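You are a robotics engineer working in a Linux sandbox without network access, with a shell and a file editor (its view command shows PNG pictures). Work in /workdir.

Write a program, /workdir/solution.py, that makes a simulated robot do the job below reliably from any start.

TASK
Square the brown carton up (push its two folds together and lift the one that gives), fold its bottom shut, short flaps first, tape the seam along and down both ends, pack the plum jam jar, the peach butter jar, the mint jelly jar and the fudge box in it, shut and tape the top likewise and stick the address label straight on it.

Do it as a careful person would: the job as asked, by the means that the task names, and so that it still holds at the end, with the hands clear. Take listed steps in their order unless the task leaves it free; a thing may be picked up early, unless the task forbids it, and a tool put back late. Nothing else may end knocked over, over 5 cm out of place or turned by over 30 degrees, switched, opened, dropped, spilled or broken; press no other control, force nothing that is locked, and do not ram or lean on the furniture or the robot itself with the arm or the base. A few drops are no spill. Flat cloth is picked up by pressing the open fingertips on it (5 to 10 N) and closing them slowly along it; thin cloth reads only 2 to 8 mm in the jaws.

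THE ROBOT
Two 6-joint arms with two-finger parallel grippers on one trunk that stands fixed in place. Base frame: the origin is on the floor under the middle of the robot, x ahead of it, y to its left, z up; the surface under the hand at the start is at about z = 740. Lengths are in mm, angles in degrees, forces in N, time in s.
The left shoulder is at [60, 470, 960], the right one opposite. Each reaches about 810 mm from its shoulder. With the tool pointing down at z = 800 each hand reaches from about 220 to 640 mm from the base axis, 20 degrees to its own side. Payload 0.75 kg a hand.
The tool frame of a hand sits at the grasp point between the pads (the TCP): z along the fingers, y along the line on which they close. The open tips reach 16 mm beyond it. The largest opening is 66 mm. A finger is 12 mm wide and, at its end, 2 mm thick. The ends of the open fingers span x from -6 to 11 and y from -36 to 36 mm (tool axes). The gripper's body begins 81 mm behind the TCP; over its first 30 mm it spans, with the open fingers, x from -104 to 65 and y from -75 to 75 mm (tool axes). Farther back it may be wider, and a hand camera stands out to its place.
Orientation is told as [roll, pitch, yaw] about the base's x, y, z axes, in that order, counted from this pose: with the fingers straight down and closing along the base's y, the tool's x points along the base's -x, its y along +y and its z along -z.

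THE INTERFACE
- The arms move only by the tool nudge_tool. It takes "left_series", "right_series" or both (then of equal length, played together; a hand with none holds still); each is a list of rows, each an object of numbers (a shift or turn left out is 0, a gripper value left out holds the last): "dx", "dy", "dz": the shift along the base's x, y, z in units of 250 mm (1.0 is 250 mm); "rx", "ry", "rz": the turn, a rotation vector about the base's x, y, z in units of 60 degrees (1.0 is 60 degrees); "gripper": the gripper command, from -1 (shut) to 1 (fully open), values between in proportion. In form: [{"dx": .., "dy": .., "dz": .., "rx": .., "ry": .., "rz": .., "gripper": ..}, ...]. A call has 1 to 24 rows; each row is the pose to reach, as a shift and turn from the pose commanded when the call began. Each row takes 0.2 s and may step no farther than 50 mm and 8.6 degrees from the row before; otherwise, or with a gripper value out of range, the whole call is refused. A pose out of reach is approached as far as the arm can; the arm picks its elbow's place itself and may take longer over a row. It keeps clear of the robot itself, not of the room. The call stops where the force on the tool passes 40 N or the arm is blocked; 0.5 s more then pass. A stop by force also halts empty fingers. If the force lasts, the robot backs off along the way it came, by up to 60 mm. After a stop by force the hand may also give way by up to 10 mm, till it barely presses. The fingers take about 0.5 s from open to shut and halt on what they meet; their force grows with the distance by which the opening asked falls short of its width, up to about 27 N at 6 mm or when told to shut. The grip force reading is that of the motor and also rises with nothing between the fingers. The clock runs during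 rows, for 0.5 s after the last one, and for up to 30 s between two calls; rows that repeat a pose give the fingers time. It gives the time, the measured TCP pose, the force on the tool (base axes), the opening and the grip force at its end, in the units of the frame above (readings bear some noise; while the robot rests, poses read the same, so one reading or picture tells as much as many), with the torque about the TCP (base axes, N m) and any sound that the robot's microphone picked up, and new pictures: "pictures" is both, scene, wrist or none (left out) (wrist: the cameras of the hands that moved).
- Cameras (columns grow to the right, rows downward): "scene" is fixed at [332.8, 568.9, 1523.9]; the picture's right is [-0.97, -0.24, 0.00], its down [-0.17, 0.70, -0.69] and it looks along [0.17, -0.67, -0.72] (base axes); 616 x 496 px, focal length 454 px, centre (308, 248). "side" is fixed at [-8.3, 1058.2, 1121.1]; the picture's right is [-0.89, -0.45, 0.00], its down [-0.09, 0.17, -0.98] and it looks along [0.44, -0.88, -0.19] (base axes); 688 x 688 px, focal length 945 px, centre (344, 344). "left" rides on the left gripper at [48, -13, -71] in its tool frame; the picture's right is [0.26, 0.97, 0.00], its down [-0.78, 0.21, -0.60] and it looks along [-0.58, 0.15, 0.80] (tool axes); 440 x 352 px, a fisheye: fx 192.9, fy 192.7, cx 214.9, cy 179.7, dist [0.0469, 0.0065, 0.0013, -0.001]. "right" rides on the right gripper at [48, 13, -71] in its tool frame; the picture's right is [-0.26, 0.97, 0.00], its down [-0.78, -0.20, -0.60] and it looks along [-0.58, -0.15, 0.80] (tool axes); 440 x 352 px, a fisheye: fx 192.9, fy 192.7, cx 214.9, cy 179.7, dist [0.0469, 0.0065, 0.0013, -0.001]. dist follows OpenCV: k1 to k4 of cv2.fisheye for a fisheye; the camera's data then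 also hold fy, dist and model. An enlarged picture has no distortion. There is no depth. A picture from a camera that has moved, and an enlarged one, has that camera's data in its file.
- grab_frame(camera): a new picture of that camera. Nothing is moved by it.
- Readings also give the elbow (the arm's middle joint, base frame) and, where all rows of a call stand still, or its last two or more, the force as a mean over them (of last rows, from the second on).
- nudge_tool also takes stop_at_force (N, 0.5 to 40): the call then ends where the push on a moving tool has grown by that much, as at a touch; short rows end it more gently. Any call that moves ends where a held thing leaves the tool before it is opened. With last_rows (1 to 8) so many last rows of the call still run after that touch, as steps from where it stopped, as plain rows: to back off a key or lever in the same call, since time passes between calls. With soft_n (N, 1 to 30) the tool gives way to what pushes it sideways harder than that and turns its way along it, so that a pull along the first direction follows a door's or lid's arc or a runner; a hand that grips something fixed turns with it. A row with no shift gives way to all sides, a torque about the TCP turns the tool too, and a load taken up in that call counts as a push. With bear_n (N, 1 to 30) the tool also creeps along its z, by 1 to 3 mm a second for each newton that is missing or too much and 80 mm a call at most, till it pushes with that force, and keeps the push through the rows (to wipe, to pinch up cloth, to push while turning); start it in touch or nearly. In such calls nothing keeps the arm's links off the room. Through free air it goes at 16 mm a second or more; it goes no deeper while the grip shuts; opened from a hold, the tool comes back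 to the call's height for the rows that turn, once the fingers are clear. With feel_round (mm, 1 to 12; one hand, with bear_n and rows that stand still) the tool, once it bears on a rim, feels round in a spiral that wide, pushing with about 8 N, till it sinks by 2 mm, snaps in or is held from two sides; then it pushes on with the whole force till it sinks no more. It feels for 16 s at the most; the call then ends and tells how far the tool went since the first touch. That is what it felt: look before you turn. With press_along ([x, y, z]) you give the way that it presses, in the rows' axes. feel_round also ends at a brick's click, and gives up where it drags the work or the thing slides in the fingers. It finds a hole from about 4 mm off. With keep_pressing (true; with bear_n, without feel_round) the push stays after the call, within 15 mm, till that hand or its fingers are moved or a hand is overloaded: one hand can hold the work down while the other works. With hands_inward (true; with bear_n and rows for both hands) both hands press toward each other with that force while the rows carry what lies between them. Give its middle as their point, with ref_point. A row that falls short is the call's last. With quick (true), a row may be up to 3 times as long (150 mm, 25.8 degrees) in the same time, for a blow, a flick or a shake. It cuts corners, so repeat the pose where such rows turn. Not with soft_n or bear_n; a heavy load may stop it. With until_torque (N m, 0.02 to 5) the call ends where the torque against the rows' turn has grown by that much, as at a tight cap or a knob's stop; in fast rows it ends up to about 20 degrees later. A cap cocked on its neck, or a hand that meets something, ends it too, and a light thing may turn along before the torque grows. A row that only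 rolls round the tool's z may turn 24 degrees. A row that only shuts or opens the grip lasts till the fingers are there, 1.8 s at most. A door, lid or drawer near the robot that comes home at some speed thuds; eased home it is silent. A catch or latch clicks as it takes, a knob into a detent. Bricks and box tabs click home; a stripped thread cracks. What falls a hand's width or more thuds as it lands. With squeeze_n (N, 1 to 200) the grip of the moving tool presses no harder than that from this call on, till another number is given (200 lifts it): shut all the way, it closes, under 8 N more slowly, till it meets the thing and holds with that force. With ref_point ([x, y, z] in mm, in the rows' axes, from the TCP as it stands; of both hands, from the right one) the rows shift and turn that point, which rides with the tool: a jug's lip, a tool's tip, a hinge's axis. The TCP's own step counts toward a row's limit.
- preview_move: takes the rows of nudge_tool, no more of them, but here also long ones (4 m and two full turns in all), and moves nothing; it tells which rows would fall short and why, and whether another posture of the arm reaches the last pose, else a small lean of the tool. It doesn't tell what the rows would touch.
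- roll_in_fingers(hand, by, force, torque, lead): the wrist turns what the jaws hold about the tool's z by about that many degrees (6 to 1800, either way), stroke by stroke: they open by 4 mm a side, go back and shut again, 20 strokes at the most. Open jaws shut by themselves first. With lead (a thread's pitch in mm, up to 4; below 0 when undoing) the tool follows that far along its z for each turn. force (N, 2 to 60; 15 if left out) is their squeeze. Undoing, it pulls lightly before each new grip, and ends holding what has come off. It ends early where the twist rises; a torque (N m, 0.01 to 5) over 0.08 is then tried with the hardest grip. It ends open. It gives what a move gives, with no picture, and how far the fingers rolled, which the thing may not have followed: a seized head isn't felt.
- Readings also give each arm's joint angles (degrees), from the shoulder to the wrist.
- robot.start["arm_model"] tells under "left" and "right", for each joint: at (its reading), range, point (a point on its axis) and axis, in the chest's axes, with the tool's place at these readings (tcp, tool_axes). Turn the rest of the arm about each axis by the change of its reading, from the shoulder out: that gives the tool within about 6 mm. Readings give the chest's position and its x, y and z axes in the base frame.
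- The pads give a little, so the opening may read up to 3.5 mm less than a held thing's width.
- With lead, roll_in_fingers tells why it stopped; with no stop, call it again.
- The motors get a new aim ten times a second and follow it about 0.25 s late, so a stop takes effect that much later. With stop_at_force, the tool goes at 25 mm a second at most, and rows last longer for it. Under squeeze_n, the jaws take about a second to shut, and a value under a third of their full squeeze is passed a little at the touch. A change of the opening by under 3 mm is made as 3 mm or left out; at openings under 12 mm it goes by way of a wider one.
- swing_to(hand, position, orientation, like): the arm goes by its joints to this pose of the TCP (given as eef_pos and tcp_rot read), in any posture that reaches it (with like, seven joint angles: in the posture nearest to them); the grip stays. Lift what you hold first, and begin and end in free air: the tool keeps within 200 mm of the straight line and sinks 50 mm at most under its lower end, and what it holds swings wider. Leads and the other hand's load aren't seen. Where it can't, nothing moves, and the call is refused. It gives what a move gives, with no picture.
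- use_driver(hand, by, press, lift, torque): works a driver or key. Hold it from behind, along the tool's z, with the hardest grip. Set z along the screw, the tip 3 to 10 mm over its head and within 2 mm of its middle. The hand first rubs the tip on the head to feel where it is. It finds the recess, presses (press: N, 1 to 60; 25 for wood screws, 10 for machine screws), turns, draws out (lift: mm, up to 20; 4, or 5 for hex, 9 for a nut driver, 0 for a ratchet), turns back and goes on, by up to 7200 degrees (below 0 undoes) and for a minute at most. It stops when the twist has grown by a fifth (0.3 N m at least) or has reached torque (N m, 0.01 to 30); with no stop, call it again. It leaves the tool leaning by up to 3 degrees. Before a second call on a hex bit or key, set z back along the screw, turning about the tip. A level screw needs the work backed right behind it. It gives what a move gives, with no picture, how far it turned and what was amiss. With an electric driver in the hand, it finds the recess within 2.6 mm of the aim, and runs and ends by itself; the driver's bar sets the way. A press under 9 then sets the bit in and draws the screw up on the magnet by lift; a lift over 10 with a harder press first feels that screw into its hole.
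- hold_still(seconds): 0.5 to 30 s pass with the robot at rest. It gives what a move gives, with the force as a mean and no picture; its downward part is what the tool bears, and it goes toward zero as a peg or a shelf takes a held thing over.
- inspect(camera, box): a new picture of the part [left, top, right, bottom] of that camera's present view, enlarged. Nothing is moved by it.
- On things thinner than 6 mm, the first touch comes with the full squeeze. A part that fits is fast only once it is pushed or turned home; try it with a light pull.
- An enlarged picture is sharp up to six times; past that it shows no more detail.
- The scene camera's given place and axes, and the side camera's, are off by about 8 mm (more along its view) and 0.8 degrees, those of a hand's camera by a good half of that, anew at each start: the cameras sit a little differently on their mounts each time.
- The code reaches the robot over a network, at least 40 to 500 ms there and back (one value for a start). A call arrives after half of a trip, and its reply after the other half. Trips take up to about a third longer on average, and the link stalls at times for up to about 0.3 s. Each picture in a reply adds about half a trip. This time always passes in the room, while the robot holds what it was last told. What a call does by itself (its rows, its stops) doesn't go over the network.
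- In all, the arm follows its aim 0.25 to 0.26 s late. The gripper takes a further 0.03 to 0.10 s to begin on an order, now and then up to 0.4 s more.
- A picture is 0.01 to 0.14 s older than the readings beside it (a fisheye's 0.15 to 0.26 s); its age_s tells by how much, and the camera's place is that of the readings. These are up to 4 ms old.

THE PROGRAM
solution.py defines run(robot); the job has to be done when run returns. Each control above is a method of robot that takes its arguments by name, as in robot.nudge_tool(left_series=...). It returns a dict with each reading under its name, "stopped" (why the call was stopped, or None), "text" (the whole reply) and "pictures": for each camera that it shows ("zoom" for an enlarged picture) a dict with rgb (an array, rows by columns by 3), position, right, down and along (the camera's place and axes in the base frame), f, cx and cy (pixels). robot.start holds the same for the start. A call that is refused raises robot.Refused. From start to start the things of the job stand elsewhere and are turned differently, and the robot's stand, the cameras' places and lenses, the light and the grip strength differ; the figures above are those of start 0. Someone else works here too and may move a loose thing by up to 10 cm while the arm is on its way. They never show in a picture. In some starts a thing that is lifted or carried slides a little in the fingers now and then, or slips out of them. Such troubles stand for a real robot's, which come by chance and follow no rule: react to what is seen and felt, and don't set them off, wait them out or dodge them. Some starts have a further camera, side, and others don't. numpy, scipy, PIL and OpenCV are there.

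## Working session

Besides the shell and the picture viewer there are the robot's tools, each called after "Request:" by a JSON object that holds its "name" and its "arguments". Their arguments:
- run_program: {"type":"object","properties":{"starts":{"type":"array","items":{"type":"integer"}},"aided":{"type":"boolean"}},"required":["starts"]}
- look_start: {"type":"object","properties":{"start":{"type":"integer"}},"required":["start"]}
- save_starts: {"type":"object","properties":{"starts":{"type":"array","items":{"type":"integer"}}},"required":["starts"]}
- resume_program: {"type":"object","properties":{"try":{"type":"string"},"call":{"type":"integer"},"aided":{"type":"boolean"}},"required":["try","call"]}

Start 0 reads:
time: 0.0
left_eef_pos: [335.5, 114.6, 1022.6]
left_tcp_rot: [0.6, 0.5, -0.1]
left_contact_force: [-0.4, 0.2, 0.5]
left_wrist_torque: [-0.01, 0.02, 0.0]
left_opening: 66.1
left_gripper_force: 0.0
left_joint angles: [52.2, 18.6, 0.0, 71.9, 0.1, 90.2, 52.0]
left_elbow: [152.9, 349.9, 1225.0]
right_eef_pos: [329.9, -129.5, 1035.8]
right_tcp_rot: [-0.6, 0.3, 0.0]
right_contact_force: [-0.8, 0.0, 0.1]
right_wrist_torque: [-0.02, 0.01, -0.03]
right_opening: 66.1
right_gripper_force: 0.0
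right_joint angles: [51.7, 15.4, 0.0, 74.2, -0.1, 91.1, 51.6]
right_elbow: [144.9, -363.0, 1232.8]
chest position: [0.0, 0.1, 959.9]
chest axes: [[1.0, 0.0, 0.0], [0.0, 1.0, 0.0], [0.0, 0.0, 1.0]]
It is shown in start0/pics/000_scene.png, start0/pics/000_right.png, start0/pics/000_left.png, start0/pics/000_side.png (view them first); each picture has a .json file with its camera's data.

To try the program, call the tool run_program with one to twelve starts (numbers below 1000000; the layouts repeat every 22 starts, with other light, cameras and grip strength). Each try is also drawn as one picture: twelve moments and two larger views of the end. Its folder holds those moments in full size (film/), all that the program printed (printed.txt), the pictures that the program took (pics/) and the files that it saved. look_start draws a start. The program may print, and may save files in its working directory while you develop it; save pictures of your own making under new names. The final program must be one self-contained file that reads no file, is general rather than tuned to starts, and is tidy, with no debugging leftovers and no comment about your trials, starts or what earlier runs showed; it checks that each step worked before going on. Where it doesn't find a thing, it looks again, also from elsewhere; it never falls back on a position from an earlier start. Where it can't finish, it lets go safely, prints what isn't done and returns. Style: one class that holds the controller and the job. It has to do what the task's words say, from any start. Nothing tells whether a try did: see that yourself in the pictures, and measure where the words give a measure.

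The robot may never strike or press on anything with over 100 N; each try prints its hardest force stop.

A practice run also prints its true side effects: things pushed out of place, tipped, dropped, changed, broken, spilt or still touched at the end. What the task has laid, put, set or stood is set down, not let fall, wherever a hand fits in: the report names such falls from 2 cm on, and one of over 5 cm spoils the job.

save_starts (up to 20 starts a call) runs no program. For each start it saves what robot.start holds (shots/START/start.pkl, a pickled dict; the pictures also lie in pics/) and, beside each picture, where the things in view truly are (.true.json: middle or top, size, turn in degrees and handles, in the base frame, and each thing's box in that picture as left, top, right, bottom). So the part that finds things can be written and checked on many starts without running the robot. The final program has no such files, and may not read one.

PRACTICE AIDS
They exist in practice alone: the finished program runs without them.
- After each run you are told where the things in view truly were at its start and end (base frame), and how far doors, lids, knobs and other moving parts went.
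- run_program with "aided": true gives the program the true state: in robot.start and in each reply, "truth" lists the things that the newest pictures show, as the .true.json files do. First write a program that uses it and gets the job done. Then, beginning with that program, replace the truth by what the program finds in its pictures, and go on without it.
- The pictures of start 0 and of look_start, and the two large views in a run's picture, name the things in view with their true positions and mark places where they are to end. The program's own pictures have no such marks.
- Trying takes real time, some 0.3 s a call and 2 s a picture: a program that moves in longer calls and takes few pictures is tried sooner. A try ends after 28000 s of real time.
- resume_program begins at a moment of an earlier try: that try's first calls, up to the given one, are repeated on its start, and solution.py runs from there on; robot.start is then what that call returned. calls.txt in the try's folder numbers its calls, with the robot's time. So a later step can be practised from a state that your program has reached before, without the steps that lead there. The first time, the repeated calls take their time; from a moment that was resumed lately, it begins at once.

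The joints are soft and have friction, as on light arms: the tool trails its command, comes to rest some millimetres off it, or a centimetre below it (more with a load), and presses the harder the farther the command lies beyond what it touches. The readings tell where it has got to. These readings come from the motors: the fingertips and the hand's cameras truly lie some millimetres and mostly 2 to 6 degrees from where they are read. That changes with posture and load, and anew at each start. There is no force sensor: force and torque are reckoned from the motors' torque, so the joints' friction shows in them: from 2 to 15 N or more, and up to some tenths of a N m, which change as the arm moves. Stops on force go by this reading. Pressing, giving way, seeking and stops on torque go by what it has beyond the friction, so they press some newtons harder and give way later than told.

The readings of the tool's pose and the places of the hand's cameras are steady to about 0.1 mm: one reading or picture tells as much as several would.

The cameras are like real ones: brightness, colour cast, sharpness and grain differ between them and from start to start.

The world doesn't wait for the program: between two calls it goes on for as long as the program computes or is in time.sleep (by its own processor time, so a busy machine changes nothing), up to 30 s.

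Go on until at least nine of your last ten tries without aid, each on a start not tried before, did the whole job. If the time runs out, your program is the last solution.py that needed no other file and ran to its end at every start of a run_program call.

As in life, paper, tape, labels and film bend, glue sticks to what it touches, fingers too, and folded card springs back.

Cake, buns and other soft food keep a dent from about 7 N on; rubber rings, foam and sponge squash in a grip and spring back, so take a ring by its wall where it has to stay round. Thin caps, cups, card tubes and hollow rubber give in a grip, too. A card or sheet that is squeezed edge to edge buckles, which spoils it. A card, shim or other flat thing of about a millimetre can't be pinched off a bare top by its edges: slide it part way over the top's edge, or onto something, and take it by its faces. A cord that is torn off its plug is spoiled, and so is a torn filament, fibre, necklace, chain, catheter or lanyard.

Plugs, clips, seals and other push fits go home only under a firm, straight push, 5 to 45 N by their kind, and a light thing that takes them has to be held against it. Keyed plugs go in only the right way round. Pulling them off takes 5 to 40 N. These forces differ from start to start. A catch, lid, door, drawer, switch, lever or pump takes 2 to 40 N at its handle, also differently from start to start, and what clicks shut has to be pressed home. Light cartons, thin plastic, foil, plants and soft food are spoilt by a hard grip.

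```bash
cd /workdir; ls -laR . | head -50; for f in start0/pics/*.json; do echo $f; cat $f; echo; done; nproc; free -g; python3 -V
```

```text
.:
total 16
drwxr-xr-x  4 agent agent 4096 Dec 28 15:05 .
drwxr-xr-x 22 root  root  4096 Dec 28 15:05 ..
drwxr-xr-x  2 agent agent 4096 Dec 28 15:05 pics
drwxr-xr-x  3 agent agent 4096 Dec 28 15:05 start0

./pics:
total 8
drwxr-xr-x 2 agent agent 4096 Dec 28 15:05 .
drwxr-xr-x 4 agent agent 4096 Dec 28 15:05 ..

./start0:
total 12
drwxr-xr-x 3 agent agent 4096 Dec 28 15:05 .
drwxr-xr-x 4 agent agent 4096 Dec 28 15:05 ..
drwxr-xr-x 2 agent agent 4096 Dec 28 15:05 pics

./start0/pics:
total 1588
drwxr-xr-x 2 agent agent   4096 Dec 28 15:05 .
drwxr-xr-x 3 agent agent   4096 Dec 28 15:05 ..
-rw-r--r-- 1 agent agent    268 Jan  1  1970 000_left.json
-rw-r--r-- 1 agent agent 249782 Jan  1  1970 000_left.png
-rw-r--r-- 1 agent agent    274 Jan  1  1970 000_right.json
-rw-r--r-- 1 agent agent 252287 Jan  1  1970 000_right.png
-rw-r--r-- 1 agent agent    197 Jan  1  1970 000_scene.json
-rw-r--r-- 1 agent agent 484056 Jan  1  1970 000_scene.png
-rw-r--r-- 1 agent agent    196 Jan  1  1970 000_side.json
-rw-r--r-- 1 agent agent 610084 Jan  1  1970 000_side.png
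start0/pics/000_left.json
{"position": [288.1, 101.0, 1093.2], "right": [-0.2527, 0.9674, 0.0134], "down": [0.7818, 0.196, 0.5919], "along": [0.57, 0.1601, -0.8059], "f": 192.9, "cx": 214.9, "cy": 179.7, "fy": 192.7, "dist": [0.0469, 0.0065, 0.0013, -0.001], "model": "fisheye", "age_s": 0.182}
start0/pics/000_right.json
{"position": [283.4, -116.2, 1106.5], "right": [0.2568, 0.9664, -0.0103], "down": [0.7795, -0.2007, 0.5934], "along": [0.5714, -0.1604, -0.8048], "f": 192.9, "cx": 214.9, "cy": 179.7, "fy": 192.7, "dist": [0.0469, 0.0065, 0.0013, -0.001], "model": "fisheye", "age_s": 0.235}
start0/pics/000_scene.json
{"position": [332.8, 568.9, 1523.9], "right": [-0.9703, -0.2419, 0.0], "down": [-0.1742, 0.6987, -0.6939], "along": [0.1678, -0.6733, -0.7201], "f": 454.5, "cx": 308.0, "cy": 248.0, "age_s": 0.038}
start0/pics/000_side.json
{"position": [-8.3, 1058.2, 1121.1], "right": [-0.8938, -0.4485, 0.0], "down": [-0.086, 0.1714, -0.9814], "along": [0.4402, -0.8772, -0.1918], "f": 945.1, "cx": 344.0, "cy": 344.0, "age_s": 0.043}
2
               total        used        free      shared  buff/cache   available
Mem:               3           0           3           0           0           3
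Swap:              0           0           0
Python 3.13.15
```

View /workdir/start0/pics/000_scene.png

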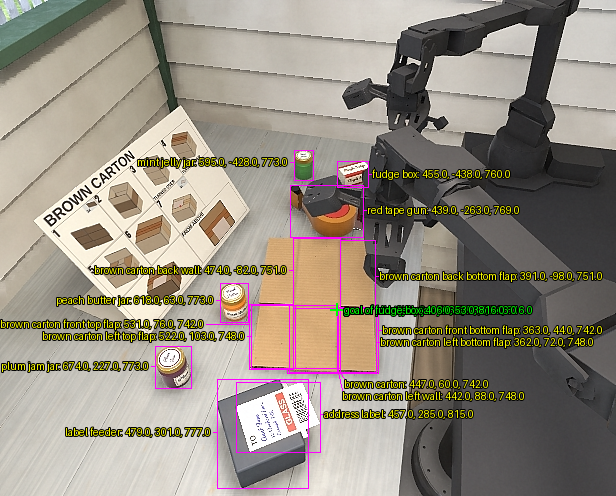

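View /workdir/start0/pics/000_side.png

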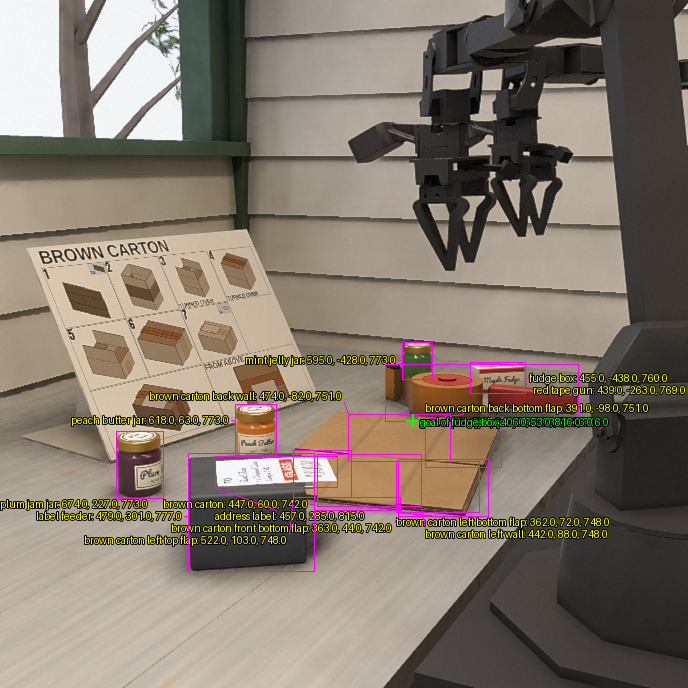

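View /workdir/start0/pics/000_left.png

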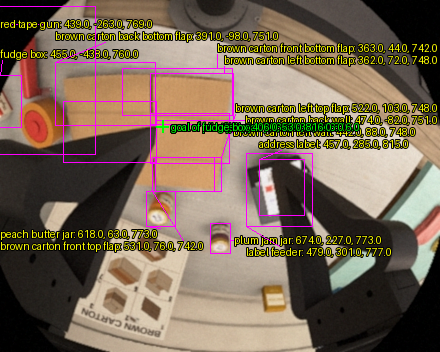

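View /workdir/start0/pics/000_right.png

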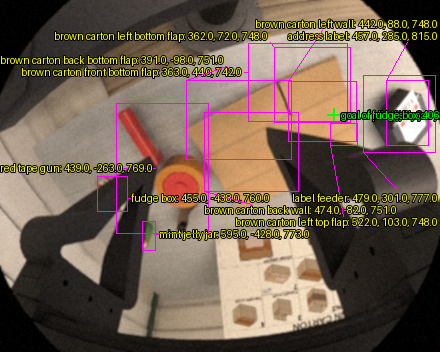

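Request:
{"name": "save_starts", "arguments": {"starts": [0,1,2,3,4,5,6,7,8,9,10,11,12,13,14,15,16,17,18,19]}}

```text
shots/0: start.pkl, pics/000_scene.true.json, pics/000_right.true.json, pics/000_left.true.json, pics/000_side.true.json
shots/1: start.pkl, pics/000_scene.true.json, pics/000_right.true.json, pics/000_left.true.json, pics/000_side.true.json
shots/2: start.pkl, pics/000_scene.true.json, pics/000_right.true.json, pics/000_left.true.json, pics/000_side.true.json
shots/3: start.pkl, pics/000_scene.true.json, pics/000_right.true.json, pics/000_left.true.json, pics/000_side.true.json
shots/4: start.pkl, pics/000_scene.true.json, pics/000_right.true.json, pics/000_left.true.json, pics/000_side.true.json
shots/5: start.pkl, pics/000_scene.true.json, pics/000_right.true.json, pics/000_left.true.json, pics/000_side.true.json
shots/6: start.pkl, pics/000_scene.true.json, pics/000_right.true.json, pics/000_left.true.json, pics/000_side.true.json
shots/7: start.pkl, pics/000_scene.true.json, pics/000_right.true.json, pics/000_left.true.json, pics/000_side.true.json
shots/8: start.pkl, pics/000_scene.true.json, pics/000_right.true.json, pics/000_left.true.json, pics/000_side.true.json
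shots/9: start.pkl, pics/000_scene.true.json, pics/000_right.true.json, pics/000_left.true.json, pics/000_side.true.json
shots/10: start.pkl, pics/000_scene.true.json, pics/000_right.true.json, pics/000_left.true.json, pics/000_side.true.json
shots/11: start.pkl, pics/000_scene.true.json, pics/000_right.true.json, pics/000_left.true.json, pics/000_side.true.json
shots/12: start.pkl, pics/000_scene.true.json, pics/000_right.true.json, pics/000_left.true.json, pics/000_side.true.json
shots/13: start.pkl, pics/000_scene.true.json, pics/000_right.true.json, pics/000_left.true.json, pics/000_side.true.json
shots/14: start.pkl, pics/000_scene.true.json, pics/000_right.true.json, pics/000_left.true.json, pics/000_side.true.json
shots/15: start.pkl, pics/000_scene.true.json, pics/000_right.true.json, pics/000_left.true.json, pics/000_side.true.json
shots/16: start.pkl, pics/000_scene.true.json, pics/000_right.true.json, pics/000_left.true.json, pics/000_side.true.json
shots/17: start.pkl, pics/000_scene.true.json, pics/000_right.true.json, pics/000_left.true.json, pics/000_side.true.json
shots/18: start.pkl, pics/000_scene.true.json, pics/000_right.true.json, pics/000_left.true.json, pics/000_side.true.json
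shots/19: start.pkl, pics/000_scene.true.json, pics/000_right.true.json, pics/000_left.true.json, pics/000_side.true.json
```

```bash
cd /workdir; ls; ls shots | head -30; ls -R shots/0; cat shots/0/pics/*scene*.true.json
```

```text
pics
shots
start0
0
1
10
11
12
13
14
15
16
17
18
19
2
3
4
5
6
7
8
9
shots/0:
pics
start.pkl

shots/0/pics:
000_left.json
000_left.png
000_left.true.json
000_right.json
000_right.png
000_right.true.json
000_scene.json
000_scene.png
000_scene.true.json
000_side.json
000_side.png
000_side.true.json
{"time_s": 0.0, "things": [{"name": "brown carton", "centre": [447.0, 60.0, 742.0], "size": [200.0, 96.0, 4.0], "yaw": -79.0, "tilt": 0, "foot_top_z": [740.0, 743.0], "box": [287, 368, 340, 373]}, {"name": "plum jam jar", "centre": [674.0, 227.0, 773.0], "size": [52.0, 52.0, 66.0], "yaw": -86.0, "tilt": 0, "foot_top_z": [740.0, 806.0], "box": [155, 346, 191, 388]}, {"name": "brown carton inside", "top": [406.0, 53.0, 816.0], "size": [188.0, 133.0], "yaw": -79.0}, {"name": "peach butter jar", "centre": [618.0, 63.0, 773.0], "size": [52.0, 52.0, 66.0], "yaw": -141.0, "tilt": 0, "foot_top_z": [740.0, 806.0], "box": [220, 283, 248, 322]}, {"name": "mint jelly jar", "centre": [595.0, -428.0, 773.0], "size": [52.0, 52.0, 66.0], "yaw": 21.0, "tilt": 0, "foot_top_z": [740.0, 806.0], "box": [294, 150, 313, 180]}, {"name": "fudge box", "centre": [455.0, -438.0, 760.0], "size": [80.0, 45.0, 40.0], "yaw": -142.0, "tilt": 0, "foot_top_z": [740.0, 780.0], "box": [337, 161, 368, 187]}, {"name": "address label", "centre": [457.0, 285.0, 815.0], "size": [76.0, 114.0, 0.0], "yaw": -54.0, "tilt": 0, "foot_top_z": [814.0, 816.0], "box": [236, 382, 320, 452]}, {"name": "brown carton left bottom flap", "centre": [362.0, 72.0, 748.0], "handles": [[338.0, 44.0, 749.0]], "moves":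 "turns", "axis": [0.19, -0.98, 0.03], "pivot": [398.0, 79.0, 748.0], "now": 0.0, "shut_open": [90.0, 0.0], "box": [337, 308, 376, 372]}, {"name": "brown carton front bottom flap", "centre": [363.0, 44.0, 742.0], "handles": [[329.0, 71.0, 742.0]], "moves": "turns", "axis": [-0.19, 0.98, 0.0], "pivot": [400.0, 51.0, 742.0], "now": 0.0, "shut_open": [90.0, 0.0], "box": [340, 307, 378, 373]}, {"name": "brown carton back bottom flap", "centre": [391.0, -98.0, 751.0], "handles": [[369.0, -135.0, 751.0]], "moves": "turns", "axis": [0.19, -0.98, 0.0], "pivot": [427.0, -91.0, 751.0], "now": 0.0, "shut_open": [90.0, 0.0], "box": [340, 240, 375, 308]}, {"name": "brown carton left wall", "centre": [442.0, 88.0, 748.0], "moves": "turns", "axis": [-0.98, -0.19, 0.0], "pivot": [455.0, 16.0, 749.0], "now": 2.0, "shut_open": [90.0, 0.0], "box": [289, 305, 338, 372]}, {"name": "red tape gun", "centre": [439.0, -263.0, 769.0], "size": [307.0, 125.0, 58.0], "yaw": 6.0, "tilt": 0, "foot_top_z": [740.0, 798.0], "handles": [[347.0, -290.0, 769.0]], "box": [290, 185, 363, 237]}, {"name": "brown carton back wall", "centre": [474.0, -82.0, 751.0], "moves": "turns", "axis": [-0.98, -0.19, 0.0], "pivot": [493.0, -180.0, 749.0], "now": 178.0, "shut_open": [90.0, 0.0], "box": [293, 238, 340, 308]}, {"name": "brown carton left top flap", "centre": [522.0, 103.0, 748.0], "handles": [[550.0, 108.0, 748.0]], "moves": "turns", "axis": [-0.19, 0.98, -0.03], "pivot": [485.0, 96.0, 748.0], "now": 0.0, "shut_open": [90.0, 0.0], "box": [251, 305, 295, 368]}, {"name": "label feeder", "centre": [479.0, 301.0, 777.0], "size": [120.0, 118.0, 75.0], "yaw": -54.0, "tilt": 0, "foot_top_z": [740.0, 815.0], "box": [217, 379, 308, 488]}, {"name": "brown carton front top flap", "centre": [531.0, 76.0, 742.0], "handles":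 [[559.0, 82.0, 742.0]], "moves": "turns", "axis": [0.19, -0.98, 0.0], "pivot": [494.0, 69.0, 742.0], "now": 0.0, "shut_open": [90.0, 0.0], "box": [249, 304, 293, 369]}]}
```

Request:
{"name": "save_starts", "arguments": {"starts": [20,21,22,23,24,25,26,27,28,29,30,31,32,33,34,35,36,37,38,39]}}

```text
shots/20: start.pkl, pics/000_scene.true.json, pics/000_right.true.json, pics/000_left.true.json, pics/000_side.true.json
shots/21: start.pkl, pics/000_scene.true.json, pics/000_right.true.json, pics/000_left.true.json, pics/000_side.true.json
shots/22: start.pkl, pics/000_scene.true.json, pics/000_right.true.json, pics/000_left.true.json, pics/000_side.true.json
shots/23: start.pkl, pics/000_scene.true.json, pics/000_right.true.json, pics/000_left.true.json, pics/000_side.true.json
shots/24: start.pkl, pics/000_scene.true.json, pics/000_right.true.json, pics/000_left.true.json, pics/000_side.true.json
shots/25: start.pkl, pics/000_scene.true.json, pics/000_right.true.json, pics/000_left.true.json, pics/000_side.true.json
shots/26: start.pkl, pics/000_scene.true.json, pics/000_right.true.json, pics/000_left.true.json, pics/000_side.true.json
shots/27: start.pkl, pics/000_scene.true.json, pics/000_right.true.json, pics/000_left.true.json, pics/000_side.true.json
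shots/28: start.pkl, pics/000_scene.true.json, pics/000_right.true.json, pics/000_left.true.json, pics/000_side.true.json
shots/29: start.pkl, pics/000_scene.true.json, pics/000_right.true.json, pics/000_left.true.json, pics/000_side.true.json
shots/30: start.pkl, pics/000_scene.true.json, pics/000_right.true.json, pics/000_left.true.json, pics/000_side.true.json
shots/31: start.pkl, pics/000_scene.true.json, pics/000_right.true.json, pics/000_left.true.json, pics/000_side.true.json
shots/32: start.pkl, pics/000_scene.true.json, pics/000_right.true.json, pics/000_left.true.json, pics/000_side.true.json
shots/33: start.pkl, pics/000_scene.true.json, pics/000_right.true.json, pics/000_left.true.json, pics/000_side.true.json
shots/34: start.pkl, pics/000_scene.true.json, pics/000_right.true.json, pics/000_left.true.json, pics/000_side.true.json
shots/35: start.pkl, pics/000_scene.true.json, pics/000_right.true.json, pics/000_left.true.json, pics/000_side.true.json
shots/36: start.pkl, pics/000_scene.true.json, pics/000_right.true.json, pics/000_left.true.json, pics/000_side.true.json
shots/37: start.pkl, pics/000_scene.true.json, pics/000_right.true.json, pics/000_left.true.json, pics/000_side.true.json
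shots/38: start.pkl, pics/000_scene.true.json, pics/000_right.true.json, pics/000_left.true.json, pics/000_side.true.json
shots/39: start.pkl, pics/000_scene.true.json, pics/000_right.true.json, pics/000_left.true.json, pics/000_side.true.json
```

```bash
cd /workdir; mkdir -p tools view; cat > tools/summ.py <<'E'
import json,glob,sys,pickle
def truth(s):
    d={}
    for f in sorted(glob.glob(f'/workdir/shots/{s}/pics/*.true.json')):
        for t in json.load(open(f))['things']:
            d.setdefault(t['name'],t)
    return d
if __name__=='__main__':
  for s in range(22):
    d=truth(s)
    print('---',s, len(glob.glob(f'/workdir/shots/{s}/pics/*.true.json')))
    for n,t in d.items():
        if 'flap' in n: continue
        print('  ',n,{k:v for k,v in t.items() if k in('centre','top','size','yaw','handles','pivot','now')})
E
python3 tools/summ.py | head -150
python3 -c "
import pickle
d=pickle.load(open('shots/0/start.pkl','rb'))
for k,v in d.items():
    if k!='pictures': print(k,':',v)
for k,v in d['pictures'].items(): print(k,{a:(b if a!='rgb' else b.shape) for a,b in v.items()})
"; pip list 2>/dev/null
```

```text
--- 0 4
   brown carton {'centre': [447.0, 60.0, 742.0], 'size': [200.0, 96.0, 4.0], 'yaw': -79.0}
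   plum jam jar {'centre': [674.0, 227.0, 773.0], 'size': [52.0, 52.0, 66.0], 'yaw': -86.0}
   brown carton inside {'top': [406.0, 53.0, 816.0], 'size': [188.0, 133.0], 'yaw': -79.0}
   peach butter jar {'centre': [618.0, 63.0, 773.0], 'size': [52.0, 52.0, 66.0], 'yaw': -141.0}
   mint jelly jar {'centre': [595.0, -428.0, 773.0], 'size': [52.0, 52.0, 66.0], 'yaw': 21.0}
   fudge box {'centre': [455.0, -438.0, 760.0], 'size': [80.0, 45.0, 40.0], 'yaw': -142.0}
   address label {'centre': [457.0, 285.0, 815.0], 'size': [76.0, 114.0, 0.0], 'yaw': -54.0}
   brown carton left wall {'centre': [442.0, 88.0, 748.0], 'pivot': [455.0, 16.0, 749.0], 'now': 2.0}
   red tape gun {'centre': [439.0, -263.0, 769.0], 'size': [307.0, 125.0, 58.0], 'yaw': 6.0, 'handles': [[347.0, -290.0, 769.0]]}
   brown carton back wall {'centre': [474.0, -82.0, 751.0], 'pivot': [493.0, -180.0, 749.0], 'now': 178.0}
   label feeder {'centre': [479.0, 301.0, 777.0], 'size': [120.0, 118.0, 75.0], 'yaw': -54.0}
--- 1 4
   brown carton {'centre': [465.0, 32.0, 742.0], 'size': [200.0, 96.0, 4.0], 'yaw': -90.0}
   plum jam jar {'centre': [465.0, 185.0, 773.0], 'size': [52.0, 52.0, 66.0], 'yaw': -122.0}
   brown carton inside {'top': [423.0, 32.0, 816.0], 'size': [188.0, 133.0], 'yaw': -90.0}
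   peach butter jar {'centre': [686.0, 249.0, 773.0], 'size': [52.0, 52.0, 66.0], 'yaw': 137.0}
   mint jelly jar {'centre': [575.0, -487.0, 773.0], 'size': [52.0, 52.0, 66.0], 'yaw': 116.0}
   fudge box {'centre': [468.0, -491.0, 760.0], 'size': [80.0, 45.0, 40.0], 'yaw': -56.0}
   address label {'centre': [415.0, 330.0, 815.0], 'size': [76.0, 114.0, 0.0], 'yaw': -90.0}
   brown carton left wall {'centre': [465.0, 60.0, 748.0], 'pivot': [465.0, -12.0, 749.0], 'now': 2.0}
   label feeder {'centre': [441.0, 330.0, 777.0], 'size': [120.0, 118.0, 75.0], 'yaw': -90.0}
   brown carton back wall {'centre': [465.0, -112.0, 751.0], 'pivot': [465.0, -212.0, 749.0], 'now': 178.0}
--- 2 4
   brown carton {'centre': [465.0, 82.0, 742.0], 'size': [200.0, 96.0, 4.0], 'yaw': -90.0}
   plum jam jar {'centre': [665.0, 209.0, 773.0], 'size': [52.0, 52.0, 66.0], 'yaw': -21.0}
   brown carton inside {'top': [423.0, 82.0, 816.0], 'size': [188.0, 133.0], 'yaw': -90.0}
   peach butter jar {'centre': [664.0, 446.0, 773.0], 'size': [52.0, 52.0, 66.0], 'yaw': -117.0}
   mint jelly jar {'centre': [583.0, -393.0, 773.0], 'size': [52.0, 52.0, 66.0], 'yaw': -55.0}
   fudge box {'centre': [712.0, -365.0, 760.0], 'size': [80.0, 45.0, 40.0], 'yaw': 94.0}
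   address label {'centre': [415.0, 380.0, 815.0], 'size': [76.0, 114.0, 0.0], 'yaw': -90.0}
   label feeder {'centre': [441.0, 380.0, 777.0], 'size': [120.0, 118.0, 75.0], 'yaw': -90.0}
   brown carton left wall {'centre': [465.0, 110.0, 748.0], 'pivot': [465.0, 38.0, 749.0], 'now': 2.0}
   brown carton back wall {'centre': [465.0, -62.0, 751.0], 'pivot': [465.0, -162.0, 749.0], 'now': 178.0}
--- 3 4
   brown carton {'centre': [419.0, 161.0, 742.0], 'size': [200.0, 96.0, 4.0], 'yaw': -101.0}
   plum jam jar {'centre': [563.0, 370.0, 773.0], 'size': [52.0, 52.0, 66.0], 'yaw': 15.0}
   brown carton inside {'top': [378.0, 169.0, 816.0], 'size': [188.0, 133.0], 'yaw': -101.0}
   peach butter jar {'centre': [584.0, 476.0, 773.0], 'size': [52.0, 52.0, 66.0], 'yaw': -104.0}
   mint jelly jar {'centre': [501.0, -444.0, 773.0], 'size': [52.0, 52.0, 66.0], 'yaw': -145.0}
   fudge box {'centre': [684.0, -348.0, 760.0], 'size': [80.0, 45.0, 40.0], 'yaw': -18.0}
   address label {'centre': [407.0, 449.0, 815.0], 'size': [76.0, 114.0, 0.0], 'yaw': -56.0}
   brown carton left wall {'centre': [424.0, 189.0, 748.0], 'pivot': [411.0, 117.0, 749.0], 'now': 2.0}
   label feeder {'centre': [428.0, 463.0, 777.0], 'size': [120.0, 118.0, 75.0], 'yaw': -56.0}
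   brown carton back wall {'centre': [392.0, 19.0, 751.0], 'pivot': [374.0, -79.0, 749.0], 'now': 178.0}
--- 4 4
   brown carton {'centre': [409.0, -12.0, 742.0], 'size': [200.0, 96.0, 4.0], 'yaw': -74.0}
   plum jam jar {'centre': [569.0, 288.0, 773.0], 'size': [52.0, 52.0, 66.0], 'yaw': 84.0}
   brown carton inside {'top': [369.0, -24.0, 816.0], 'size': [188.0, 133.0], 'yaw': -74.0}
   peach butter jar {'centre': [689.0, 328.0, 773.0], 'size': [52.0, 52.0, 66.0], 'yaw': 153.0}
   mint jelly jar {'centre': [727.0, -484.0, 773.0], 'size': [52.0, 52.0, 66.0], 'yaw': -175.0}
   fudge box {'centre': [336.0, -528.0, 760.0], 'size': [80.0, 45.0, 40.0], 'yaw': -174.0}
   address label {'centre': [395.0, 330.0, 815.0], 'size': [76.0, 114.0, 0.0], 'yaw': -128.0}
   brown carton back wall {'centre': [450.0, -151.0, 751.0], 'pivot': [477.0, -247.0, 749.0], 'now': 178.0}
   brown carton left wall {'centre': [402.0, 15.0, 748.0], 'pivot': [422.0, -55.0, 749.0], 'now': 2.0}
   red tape gun {'centre': [439.0, -363.0, 769.0], 'size': [307.0, 125.0, 58.0], 'yaw': 6.0, 'handles': [[347.0, -390.0, 769.0]]}
--- 5 4
   brown carton {'centre': [465.0, 182.0, 742.0], 'size': [200.0, 96.0, 4.0], 'yaw': -90.0}
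   plum jam jar {'centre': [648.0, 325.0, 773.0], 'size': [52.0, 52.0, 66.0], 'yaw': -102.0}
   brown carton inside {'top': [423.0, 182.0, 816.0], 'size': [188.0, 133.0], 'yaw': -90.0}
   peach butter jar {'centre': [493.0, 345.0, 773.0], 'size': [52.0, 52.0, 66.0], 'yaw': -11.0}
   mint jelly jar {'centre': [650.0, -309.0, 773.0], 'size': [52.0, 52.0, 66.0], 'yaw': -155.0}
   fudge box {'centre': [527.0, -335.0, 760.0], 'size': [80.0, 45.0, 40.0], 'yaw': -108.0}
   address label {'centre': [415.0, 480.0, 815.0], 'size': [76.0, 114.0, 0.0], 'yaw': -90.0}
   label feeder {'centre': [441.0, 480.0, 777.0], 'size': [120.0, 118.0, 75.0], 'yaw': -90.0}
   red tape gun {'centre': [489.0, -163.0, 769.0], 'size': [307.0, 125.0, 58.0], 'yaw': 6.0, 'handles': [[397.0, -190.0, 769.0]]}
   brown carton back wall {'centre': [465.0, 38.0, 751.0], 'pivot': [465.0, -62.0, 749.0], 'now': 178.0}
   brown carton left wall {'centre': [465.0, 210.0, 748.0], 'pivot': [465.0, 138.0, 749.0], 'now': 2.0}
--- 6 4
   brown carton {'centre': [415.0, 132.0, 742.0], 'size': [200.0, 96.0, 4.0], 'yaw': -90.0}
   plum jam jar {'centre': [279.0, 447.0, 773.0], 'size': [52.0, 52.0, 66.0], 'yaw': -25.0}
   brown carton inside {'top': [373.0, 132.0, 816.0], 'size': [188.0, 133.0], 'yaw': -90.0}
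   peach butter jar {'centre': [630.0, 157.0, 773.0], 'size': [52.0, 52.0, 66.0], 'yaw': 79.0}
   mint jelly jar {'centre': [593.0, -56.0, 773.0], 'size': [52.0, 52.0, 66.0], 'yaw': 69.0}
   fudge box {'centre': [501.0, -423.0, 760.0], 'size': [80.0, 45.0, 40.0], 'yaw': -166.0}
   address label {'centre': [365.0, 430.0, 815.0], 'size': [76.0, 114.0, 0.0], 'yaw': -90.0}
   label feeder {'centre': [391.0, 430.0, 777.0], 'size': [120.0, 118.0, 75.0], 'yaw': -90.0}
   brown carton left wall {'centre': [415.0, 160.0, 748.0], 'pivot': [415.0, 88.0, 749.0], 'now': 2.0}
--- 7 4
   brown carton {'centre': [453.0, 36.0, 742.0], 'size': [200.0, 96.0, 4.0], 'yaw': -100.0}
   plum jam jar {'centre': [508.0, 362.0, 773.0], 'size': [52.0, 52.0, 66.0], 'yaw': -164.0}
   brown carton inside {'top': [412.0, 43.0, 816.0], 'size': [188.0, 133.0], 'yaw': -100.0}
   peach butter jar {'centre': [283.0, 252.0, 773.0], 'size': [52.0, 52.0, 66.0], 'yaw': 31.0}
   mint jelly jar {'centre': [405.0, -509.0, 773.0], 'size': [52.0, 52.0, 66.0], 'yaw': -80.0}
   fudge box {'centre': [529.0, -451.0, 760.0], 'size': [80.0, 45.0, 40.0], 'yaw': 39.0}
   address label {'centre': [365.0, 330.0, 815.0], 'size': [76.0, 114.0, 0.0], 'yaw': -90.0}
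   brown carton left wall {'centre': [458.0, 63.0, 748.0], 'pivot': [445.0, -8.0, 749.0], 'now': 2.0}
   label feeder {'centre': [391.0, 330.0, 777.0], 'size': [120.0, 118.0, 75.0], 'yaw': -90.0}
   brown carton back wall {'centre': [428.0, -107.0, 751.0], 'pivot': [410.0, -205.0, 749.0], 'now': 178.0}
--- 8 4
   brown carton {'centre': [386.0, 99.0, 742.0], 'size': [200.0, 96.0, 4.0], 'yaw': -85.0}
   plum jam jar {'centre': [620.0, -123.0, 773.0], 'size': [52.0, 52.0, 66.0], 'yaw': -42.0}
   brown carton inside {'top': [344.0, 95.0, 816.0], 'size': [188.0, 133.0], 'yaw': -85.0}
   peach butter jar {'centre': [642.0, 270.0, 773.0], 'size': [52.0, 52.0, 66.0], 'yaw': 167.0}
   mint jelly jar {'centre': [545.0, -446.0, 773.0], 'size': [52.0, 52.0, 66.0], 'yaw': 100.0}
   fudge box {'centre': [741.0, -407.0, 760.0], 'size': [80.0, 45.0, 40.0], 'yaw': -13.0}
   address label {'centre': [432.0, 367.0, 815.0], 'size': [76.0, 114.0, 0.0], 'yaw': -122.0}
   brown carton left wall {'centre': [383.0, 126.0, 748.0], 'pivot': [390.0, 54.0, 749.0], 'now': 2.0}
   brown carton back wall {'centre': [399.0, -46.0, 751.0], 'pivot': [408.0, -145.0, 749.0], 'now': 178.0}
   label feeder {'centre': [454.0, 354.0, 777.0], 'size': [120.0, 118.0, 75.0], 'yaw': -122.0}
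--- 9 4
   brown carton {'centre': [402.0, 13.0, 742.0], 'size': [200.0, 96.0, 4.0], 'yaw': -82.0}
   plum jam jar {'centre': [486.0, 439.0, 773.0], 'size': [52.0, 52.0, 66.0], 'yaw': 29.0}
   brown carton inside {'top': [360.0, 8.0, 816.0], 'size': [188.0, 133.0], 'yaw': -82.0}
   peach butter jar {'centre': [504.0, 176.0, 773.0], 'size': [52.0, 52.0, 66.0], 'yaw': 174.0}
   mint jelly jar {'centre': [561.0, -446.0, 773.0], 'size': [52.0, 52.0, 66.0], 'yaw': -170.0}
   fudge box {'centre': [661.0, -170.0, 760.0], 'size': [80.0, 45.0, 40.0], 'yaw': 172.0}
   address label {'centre': [500.0, 290.0, 815.0], 'size': [76.0, 114.0, 0.0], 'yaw': -65.0}
   label feeder {'centre': [523.0, 301.0, 777.0], 'size': [120.0, 118.0, 75.0], 'yaw': -65.0}
   brown carton left wall {'centre': [398.0, 40.0, 748.0], 'pivot': [408.0, -31.0, 749.0], 'now': 2.0}
   brown carton back wall {'centre': [421.0, -131.0, 751.0], 'pivot': [434.0, -230.0, 749.0], 'now': 178.0}
   brown carton right wall {'centre': [425.0, -158.0, 744.0], 'pivot': [415.0, -86.0, 743.0], 'now': 2.0}
--- 10 4
   brown carton {'centre': [425.0, 117.0, 742.0], 'size': [200.0, 96.0, 4.0], 'yaw': -95.0}
   plum jam jar {'centre': [531.0, 321.0, 773.0], 'size': [52.0, 52.0, 66.0], 'yaw': 68.0}
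   brown carton inside {'top': [383.0, 120.0, 816.0], 'size': [188.0, 133.0], 'yaw': -95.0}
   peach butter jar {'centre': [379.0, 308.0, 773.0], 'size': [52.0, 52.0, 66.0], 'yaw': -78.0}
   mint jelly jar {'centre': [706.0, -194.0, 773.0], 'size': [52.0, 52.0, 66.0], 'yaw': -50.0}
   fudge box {'centre': [404.0, -459.0, 760.0], 'size': [80.0, 45.0, 40.0], 'yaw': 36.0}
   address label {'centre': [384.0, 447.0, 815.0], 'size': [76.0, 114.0, 0.0], 'yaw': -103.0}
   brown carton back wall {'centre': [414.0, -28.0, 751.0], 'pivot': [405.0, -127.0, 749.0], 'now': 178.0}
   red tape gun {'centre': [439.0, -213.0, 769.0], 'size': [307.0, 125.0, 58.0], 'yaw': 6.0, 'handles': [[347.0, -240.0, 769.0]]}
   label feeder {'centre': [409.0, 441.0, 777.0], 'size': [120.0, 118.0, 75.0], 'yaw': -103.0}
   brown carton left wall {'centre': [428.0, 144.0, 748.0], 'pivot': [422.0, 72.0, 749.0], 'now': 2.0}
--- 11 4
   brown carton {'centre': [384.0, 72.0, 742.0], 'size': [200.0, 96.0, 4.0], 'yaw': -79.0}
   plum jam jar {'centre': [597.0, 365.0, 773.0], 'size': [52.0, 52.0, 66.0], 'yaw': -34.0}
   brown carton inside {'top': [343.0, 65.0, 816.0], 'size': [188.0, 133.0], 'yaw': -79.0}
   peach butter jar {'centre': [431.0, 476.0, 773.0], 'size': [52.0, 52.0, 66.0], 'yaw': -103.0}
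   mint jelly jar {'centre': [459.0, -510.0, 773.0], 'size': [52.0, 52.0, 66.0], 'yaw': 74.0}
   fudge box {'centre': [681.0, -314.0, 760.0], 'size': [80.0, 45.0, 40.0], 'yaw': 71.0}
   address label {'centre': [359.0, 278.0, 815.0], 'size': [76.0, 114.0, 0.0], 'yaw': -85.0}
   label feeder {'centre': [385.0, 280.0, 777.0], 'size': [120.0, 118.0, 75.0], 'yaw': -85.0}
   brown carton left wall {'centre': [379.0, 100.0, 748.0], 'pivot': [392.0, 28.0, 749.0], 'now': 2.0}
   brown carton back wall {'centre': [411.0, -70.0, 751.0], 'pivot': [429.0, -168.0, 749.0], 'now': 178.0}
--- 12 4
   brown carton {'centre': [443.0, 7.0, 742.0], 'size': [200.0, 96.0, 4.0], 'yaw': -71.0}
   plum jam jar {'centre': [650.0, -94.0, 773.0], 'size': [52.0, 52.0, 66.0], 'yaw': -150.0}
   brown carton inside {'top': [404.0, -7.0, 816.0], 'size': [188.0, 133.0], 'yaw': -71.0}
   peach butter jar {'centre': [694.0, 172.0, 773.0], 'size': [52.0, 52.0, 66.0], 'yaw': -123.0}
   mint jelly jar {'centre': [748.0, -460.0, 773.0], 'size': [52.0, 52.0, 66.0], 'yaw': -147.0}
   fudge box {'centre': [527.0, -538.0, 760.0], 'size': [80.0, 45.0, 40.0], 'yaw': -96.0}
   address label {'centre': [458.0, 337.0, 815.0], 'size': [76.0, 114.0, 0.0], 'yaw': -96.0}
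   red tape gun {'centre': [489.0, -363.0, 769.0], 'size': [307.0, 125.0, 58.0], 'yaw': 6.0, 'handles': [[397.0, -390.0, 769.0]]}
   brown carton back wall {'centre': [492.0, -129.0, 751.0], 'pivot': [525.0, -224.0, 749.0], 'now': 178.0}
   brown carton left wall {'centre': [434.0, 33.0, 748.0], 'pivot': [458.0, -35.0, 749.0], 'now': 2.0}
--- 13 4
   brown carton {'centre': [501.0, 161.0, 742.0], 'size': [200.0, 96.0, 4.0], 'yaw': -92.0}
   plum jam jar {'centre': [507.0, 366.0, 773.0], 'size': [52.0, 52.0, 66.0], 'yaw': -42.0}
   brown carton inside {'top': [459.0, 162.0, 816.0], 'size': [188.0, 133.0], 'yaw': -92.0}
stopped : None
text : time: 0.0
left_eef_pos: [335.5, 114.6, 1022.6]
left_tcp_rot: [0.6, 0.5, -0.1]
left_contact_force: [-0.4, 0.2, 0.5]
left_wrist_torque: [-0.01, 0.02, 0.0]
left_opening: 66.1
left_gripper_force: 0.0
left_joint angles: [52.2, 18.6, 0.0, 71.9, 0.1, 90.2, 52.0]
left_elbow: [152.9, 349.9, 1225.0]
right_eef_pos: [329.9, -129.5, 1035.8]
right_tcp_rot: [-0.6, 0.3, 0.0]
right_contact_force: [-0.8, 0.0, 0.1]
right_wrist_torque: [-0.02, 0.01, -0.03]
right_opening: 66.1
right_gripper_force: 0.0
right_joint angles: [51.7, 15.4, 0.0, 74.2, -0.1, 91.1, 51.6]
right_elbow: [144.9, -363.0, 1232.8]
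chest position: [0.0, 0.1, 959.9]
chest axes: [[1.0, 0.0, 0.0], [0.0, 1.0, 0.0], [0.0, 0.0, 1.0]]
time : 0.0
left_eef_pos : [335.5, 114.6, 1022.6]
left_tcp_rot : [0.6, 0.5, -0.1]
left_contact_force : [-0.4, 0.2, 0.5]
left_wrist_torque : [-0.01, 0.02, 0.0]
left_opening : 66.1
left_gripper_force : 0.0
left_joint angles : [52.2, 18.6, 0.0, 71.9, 0.1, 90.2, 52.0]
left_elbow : [152.9, 349.9, 1225.0]
right_eef_pos : [329.9, -129.5, 1035.8]
right_tcp_rot : [-0.6, 0.3, 0.0]
right_contact_force : [-0.8, 0.0, 0.1]
right_wrist_torque : [-0.02, 0.01, -0.03]
right_opening : 66.1
right_gripper_force : 0.0
right_joint angles : [51.7, 15.4, 0.0, 74.2, -0.1, 91.1, 51.6]
right_elbow : [144.9, -363.0, 1232.8]
chest position : [0.0, 0.1, 959.9]
chest axes : [[1.0, 0.0, 0.0], [0.0, 1.0, 0.0], [0.0, 0.0, 1.0]]
arm_model : {'left': {'at': [52.19, 18.63, 0.0, 71.95, 0.06, 90.18, 52.03], 'range': [[-175.0, 175.0], [-104.0, 70.0], [0.0, 0.0], [2.0, 178.0], [-175.0, 175.0], [-105.0, 126.0], [-175.0, 175.0]], 'point': [[60.0, 470.0, -48.0], [60.0, 470.0, 0.0], [60.0, 470.0, 0.0], [153.3, 349.7, 265.3], [275.9, 191.7, 263.3], [337.2, 112.7, 262.2], [336.3, 113.7, 157.5]], 'axis': [[0.0, 0.0, -1.0], [0.7901, 0.613, 0.0], [0.0, 0.0, 0.0], [0.7901, 0.613, 0.0], [-0.613, 0.79, 0.0101], [0.7901, 0.613, -0.001], [0.0089, -0.0099, 0.9999]], 'slides': [False, False, False, False, False, False, False], 'tcp': [335.5, 114.7, 62.5], 'tool_axes': [[-1.0, 0.0019, 0.0081], [0.002, 1.0, 0.0099], [-0.0081, 0.0099, -0.9999]]}, 'right': {'at': [51.65, 15.37, 0.0, 74.22, -0.09, 91.1, 51.56], 'range': [[-175.0, 175.0], [-104.0, 70.0], [0.0, 0.0], [2.0, 178.0], [-175.0, 175.0], [-105.0, 126.0], [-175.0, 175.0]], 'point': [[60.0, -470.0, -48.1], [60.0, -470.0, 0.0], [60.0, -470.0, 0.0], [145.0, -362.6, 273.5], [269.1, -205.8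, 274.9], [331.1, -127.3, 275.6], [330.4, -128.4, 170.9]], 'axis': [[0.0, 0.0, 1.0], [-0.7842, 0.6205, 0.0], [0.0, 0.0, 0.0], [-0.7842, 0.6205, 0.0], [0.6204, 0.7842, 0.0072], [-0.7842, 0.6205, -0.0016], [-0.0062, -0.0104, -0.9999]], 'slides': [False, False, False, False, False, False, False], 'tcp': [329.9, -129.4, 75.9], 'tool_axes': [[-1.0, -0.0007, 0.0054], [-0.0008, 0.9999, -0.0104], [-0.0054, -0.0104, -0.9999]]}}
scene {'position': array([ 332.8,  568.9, 1523.9]), 'right': array([-0.9703, -0.2419,  0.    ]), 'down': array([-0.1742,  0.6987, -0.6939]), 'along': array([ 0.1678, -0.6733, -0.7201]), 'f': 454.5, 'cx': 308.0, 'cy': 248.0, 'age_s': 0.038, 'rgb': (496, 616, 3)}
right {'position': array([ 283.4, -116.2, 1106.5]), 'right': array([ 0.2568,  0.9664, -0.0103]), 'down': array([ 0.7795, -0.2007,  0.5934]), 'along': array([ 0.5714, -0.1604, -0.8048]), 'f': 192.9, 'cx': 214.9, 'cy': 179.7, 'fy': 192.7, 'dist': array([ 0.0469,  0.0065,  0.0013, -0.001 ]), 'model': 'fisheye', 'age_s': 0.235, 'rgb': (352, 440, 3)}
left {'position': array([ 288.1,  101. , 1093.2]), 'right': array([-0.2527,  0.9674,  0.0134]), 'down': array([0.7818, 0.196 , 0.5919]), 'along': array([ 0.57  ,  0.1601, -0.8059]), 'f': 192.9, 'cx': 214.9, 'cy': 179.7, 'fy': 192.7, 'dist': array([ 0.0469,  0.0065,  0.0013, -0.001 ]), 'model': 'fisheye', 'age_s': 0.182, 'rgb': (352, 440, 3)}
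side {'position': array([  -8.3, 1058.2, 1121.1]), 'right': array([-0.8938, -0.4485,  0.    ]), 'down': array([-0.086 ,  0.1714, -0.9814]), 'along': array([ 0.4402, -0.8772, -0.1918]), 'f': 945.1, 'cx': 344.0, 'cy': 344.0, 'age_s': 0.043, 'rgb': (688, 688, 3)}
```

```bash
cd /workdir; cat > tools/summ2.py <<'E'
from summ import truth
import glob,json
for s in range(22):
    d=truth(s)
    if s+22<40:
        for k,v in truth(s+22).items(): d.setdefault(k,v)
    def f(n):
        t=d.get(n)
        return '---' if t is None else '%d,%d,%d'%(t['centre'][0],t['centre'][1],t['yaw'])
    c=json.load(open(f'/workdir/shots/{s}/pics/000_scene.json'))
    print(s,len(glob.glob(f'/workdir/shots/{s}/pics/*.true.json')),'C',f('brown carton'),d['brown carton']['size'],'G',f('red tape gun'),'F',f('label feeder'),'|',f('plum jam jar'),f('peach butter jar'),f('mint jelly jar'),f('fudge box'),c['position'],d['brown carton']['foot_top_z'])
names=set()
for s in range(40): names|=set(truth(s))
print(names)
print([len(glob.glob(f'/workdir/shots/{s}/pics/*.true.json')) for s in range(40)])
E
cd tools; python3 summ2.py; python3 -c "
import pkgutil
print([m.name for m in pkgutil.iter_modules() if 'site-packages' in str(m.module_finder)])"; which gcc g++ cc
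cd ..; python3 - <<'E'
from PIL import Image
ims=[Image.open(f'shots/{s}/pics/000_scene.png') for s in range(0,12)]
W,H=ims[0].size
o=Image.new('RGB',(W*3,H*4))
for i,m in enumerate(ims): o.paste(m,((i%3)*W,(i//3)*H))
o.save('view/scenes.jpg',quality=88)
E
```

```text
0 4 C 447,60,-79 [200.0, 96.0, 4.0] G 439,-263,6 F 479,301,-54 | 674,227,-86 618,63,-141 595,-428,21 455,-438,-142 [332.8, 568.9, 1523.9] [740.0, 743.0]
1 4 C 465,32,-90 [200.0, 96.0, 4.0] G 489,-313,6 F 441,330,-90 | 465,185,-122 686,249,137 575,-487,116 468,-491,-56 [165.5, 653.2, 1374.9] [740.0, 743.0]
2 4 C 465,82,-90 [200.0, 96.0, 4.0] G --- F 441,380,-90 | 665,209,-21 664,446,-117 583,-393,-55 712,-365,94 [1204.2, 324.1, 1563.6] [740.0, 743.0]
3 4 C 419,161,-101 [200.0, 96.0, 4.0] G 439,-213,6 F 428,463,-56 | 563,370,15 584,476,-104 501,-444,-145 684,-348,-18 [-72.2, 986.8, 1682.6] [740.0, 743.0]
4 4 C 409,-12,-74 [200.0, 96.0, 4.0] G 439,-363,6 F --- | 569,288,84 689,328,153 727,-484,-175 336,-528,-174 [90.3, 720.1, 1744.0] [740.0, 743.0]
5 4 C 465,182,-90 [200.0, 96.0, 4.0] G 489,-163,6 F 441,480,-90 | 648,325,-102 493,345,-11 650,-309,-155 527,-335,-108 [8.7, 944.8, 1706.4] [740.0, 743.0]
6 4 C 415,132,-90 [200.0, 96.0, 4.0] G 439,-213,6 F 391,430,-90 | 279,447,-25 630,157,79 593,-56,69 501,-423,-166 [-31.9, 1422.6, 1757.2] [740.0, 743.0]
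7 4 C 453,36,-100 [200.0, 96.0, 4.0] G 439,-313,6 F 391,330,-90 | 508,362,-164 283,252,31 405,-509,-80 529,-451,39 [996.4, 244.8, 1656.7] [740.0, 743.0]
8 4 C 386,99,-85 [200.0, 96.0, 4.0] G --- F 454,354,-122 | 620,-123,-42 642,270,167 545,-446,100 741,-407,-13 [12.9, -617.6, 1690.2] [740.0, 743.0]
9 4 C 402,13,-82 [200.0, 96.0, 4.0] G --- F 523,301,-65 | 486,439,29 504,176,174 561,-446,-170 661,-170,172 [222.6, -578.9, 1658.4] [740.0, 743.0]
10 4 C 425,117,-95 [200.0, 96.0, 4.0] G 439,-213,6 F 409,441,-103 | 531,321,68 379,308,-78 706,-194,-50 404,-459,36 [35.5, 1244.1, 2030.1] [740.0, 743.0]
11 4 C 384,72,-79 [200.0, 96.0, 4.0] G --- F 385,280,-85 | 597,365,-34 431,476,-103 459,-510,74 681,-314,71 [-360.8, 430.1, 1966.3] [740.0, 743.0]
12 4 C 443,7,-71 [200.0, 96.0, 4.0] G 489,-363,6 F --- | 650,-94,-150 694,172,-123 748,-460,-147 527,-538,-96 [377.0, 554.2, 1597.8] [740.0, 743.0]
13 4 C 501,161,-92 [200.0, 96.0, 4.0] G 439,-213,6 F 391,430,-90 | 507,366,-42 634,317,-69 664,-345,-157 563,-383,175 [282.3, -519.6, 1620.7] [740.0, 743.0]
14 4 C 386,21,20 [200.0, 96.0, 4.0] G 439,-313,6 F 379,255,-72 | 642,171,-117 588,284,141 664,-423,-89 474,-163,59 [161.4, 1072.6, 1955.6] [740.0, 743.0]
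15 4 C 475,-2,-109 [200.0, 96.0, 4.0] G 439,-413,6 F 352,243,-86 | 561,210,69 651,-87,-65 329,-549,-86 643,-213,41 [1123.8, 684.9, 1645.3] [740.0, 743.0]
16 4 C 395,25,-91 [200.0, 96.0, 4.0] G 439,-313,6 F 518,394,-77 | 688,231,-163 439,236,-159 648,-356,7 615,-144,-161 [206.0, 745.7, 1414.7] [740.0, 743.0]
17 4 C 416,-11,-99 [200.0, 96.0, 4.0] G --- F 429,288,-95 | 640,378,106 503,162,83 651,-199,123 685,-422,43 [748.2, -484.6, 1699.3] [740.0, 743.0]
18 4 C 369,-97,-62 [200.0, 96.0, 4.0] G 439,-413,6 F 476,196,-119 | 616,-104,-114 512,355,9 433,-595,84 649,-278,35 [383.5, 573.5, 1620.6] [740.0, 743.0]
19 4 C 401,107,-75 [200.0, 96.0, 4.0] G 439,-213,6 F --- | 608,142,15 497,286,-42 686,-239,56 423,-390,13 [-44.3, 363.5, 1676.9] [740.0, 743.0]
20 4 C 451,50,-91 [200.0, 96.0, 4.0] G 439,-263,6 F 449,296,-85 | 598,195,-175 598,282,41 662,-90,76 493,-469,102 [1312.7, -261.3, 1812.1] [740.0, 743.0]
21 4 C 415,132,-90 [200.0, 96.0, 4.0] G 439,-213,6 F 391,430,-90 | 630,59,-81 623,299,-121 518,-406,36 658,-238,30 [13.7, 909.4, 1716.7] [740.0, 743.0]
{'brown carton front top flap', 'address label', 'brown carton back top flap', 'fudge box', 'brown carton right bottom flap', 'brown carton right top flap', 'plum jam jar', 'brown carton back bottom flap', 'mint jelly jar', 'brown carton front bottom flap', 'brown carton left bottom flap', 'brown carton back wall', 'brown carton inside', 'peach butter jar', 'brown carton right wall', 'brown carton left top flap', 'label feeder', 'brown carton', 'red tape gun', 'brown carton left wall'}
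[4, 4, 4, 4, 4, 4, 4, 4, 4, 4, 4, 4, 4, 4, 4, 4, 4, 4, 4, 4, 4, 4, 4, 4, 4, 4, 4, 4, 4, 4, 4, 4, 4, 4, 4, 4, 4, 4, 4, 4]
['OpenGL', 'PIL', 'absl', 'etils', 'fsspec', 'glfw', 'importlib_resources', 'mujoco', 'numpy', 'scipy', 'typing_extensions', 'zipp']which: no gcc in (/usr/local/sbin:/usr/local/bin:/usr/sbin:/usr/bin:/sbin:/bin)
which: no g++ in (/usr/local/sbin:/usr/local/bin:/usr/sbin:/usr/bin:/sbin:/bin)
which: no cc in (/usr/local/sbin:/usr/local/bin:/usr/sbin:/usr/bin:/sbin:/bin)
```

View /workdir/view/scenes.jpg

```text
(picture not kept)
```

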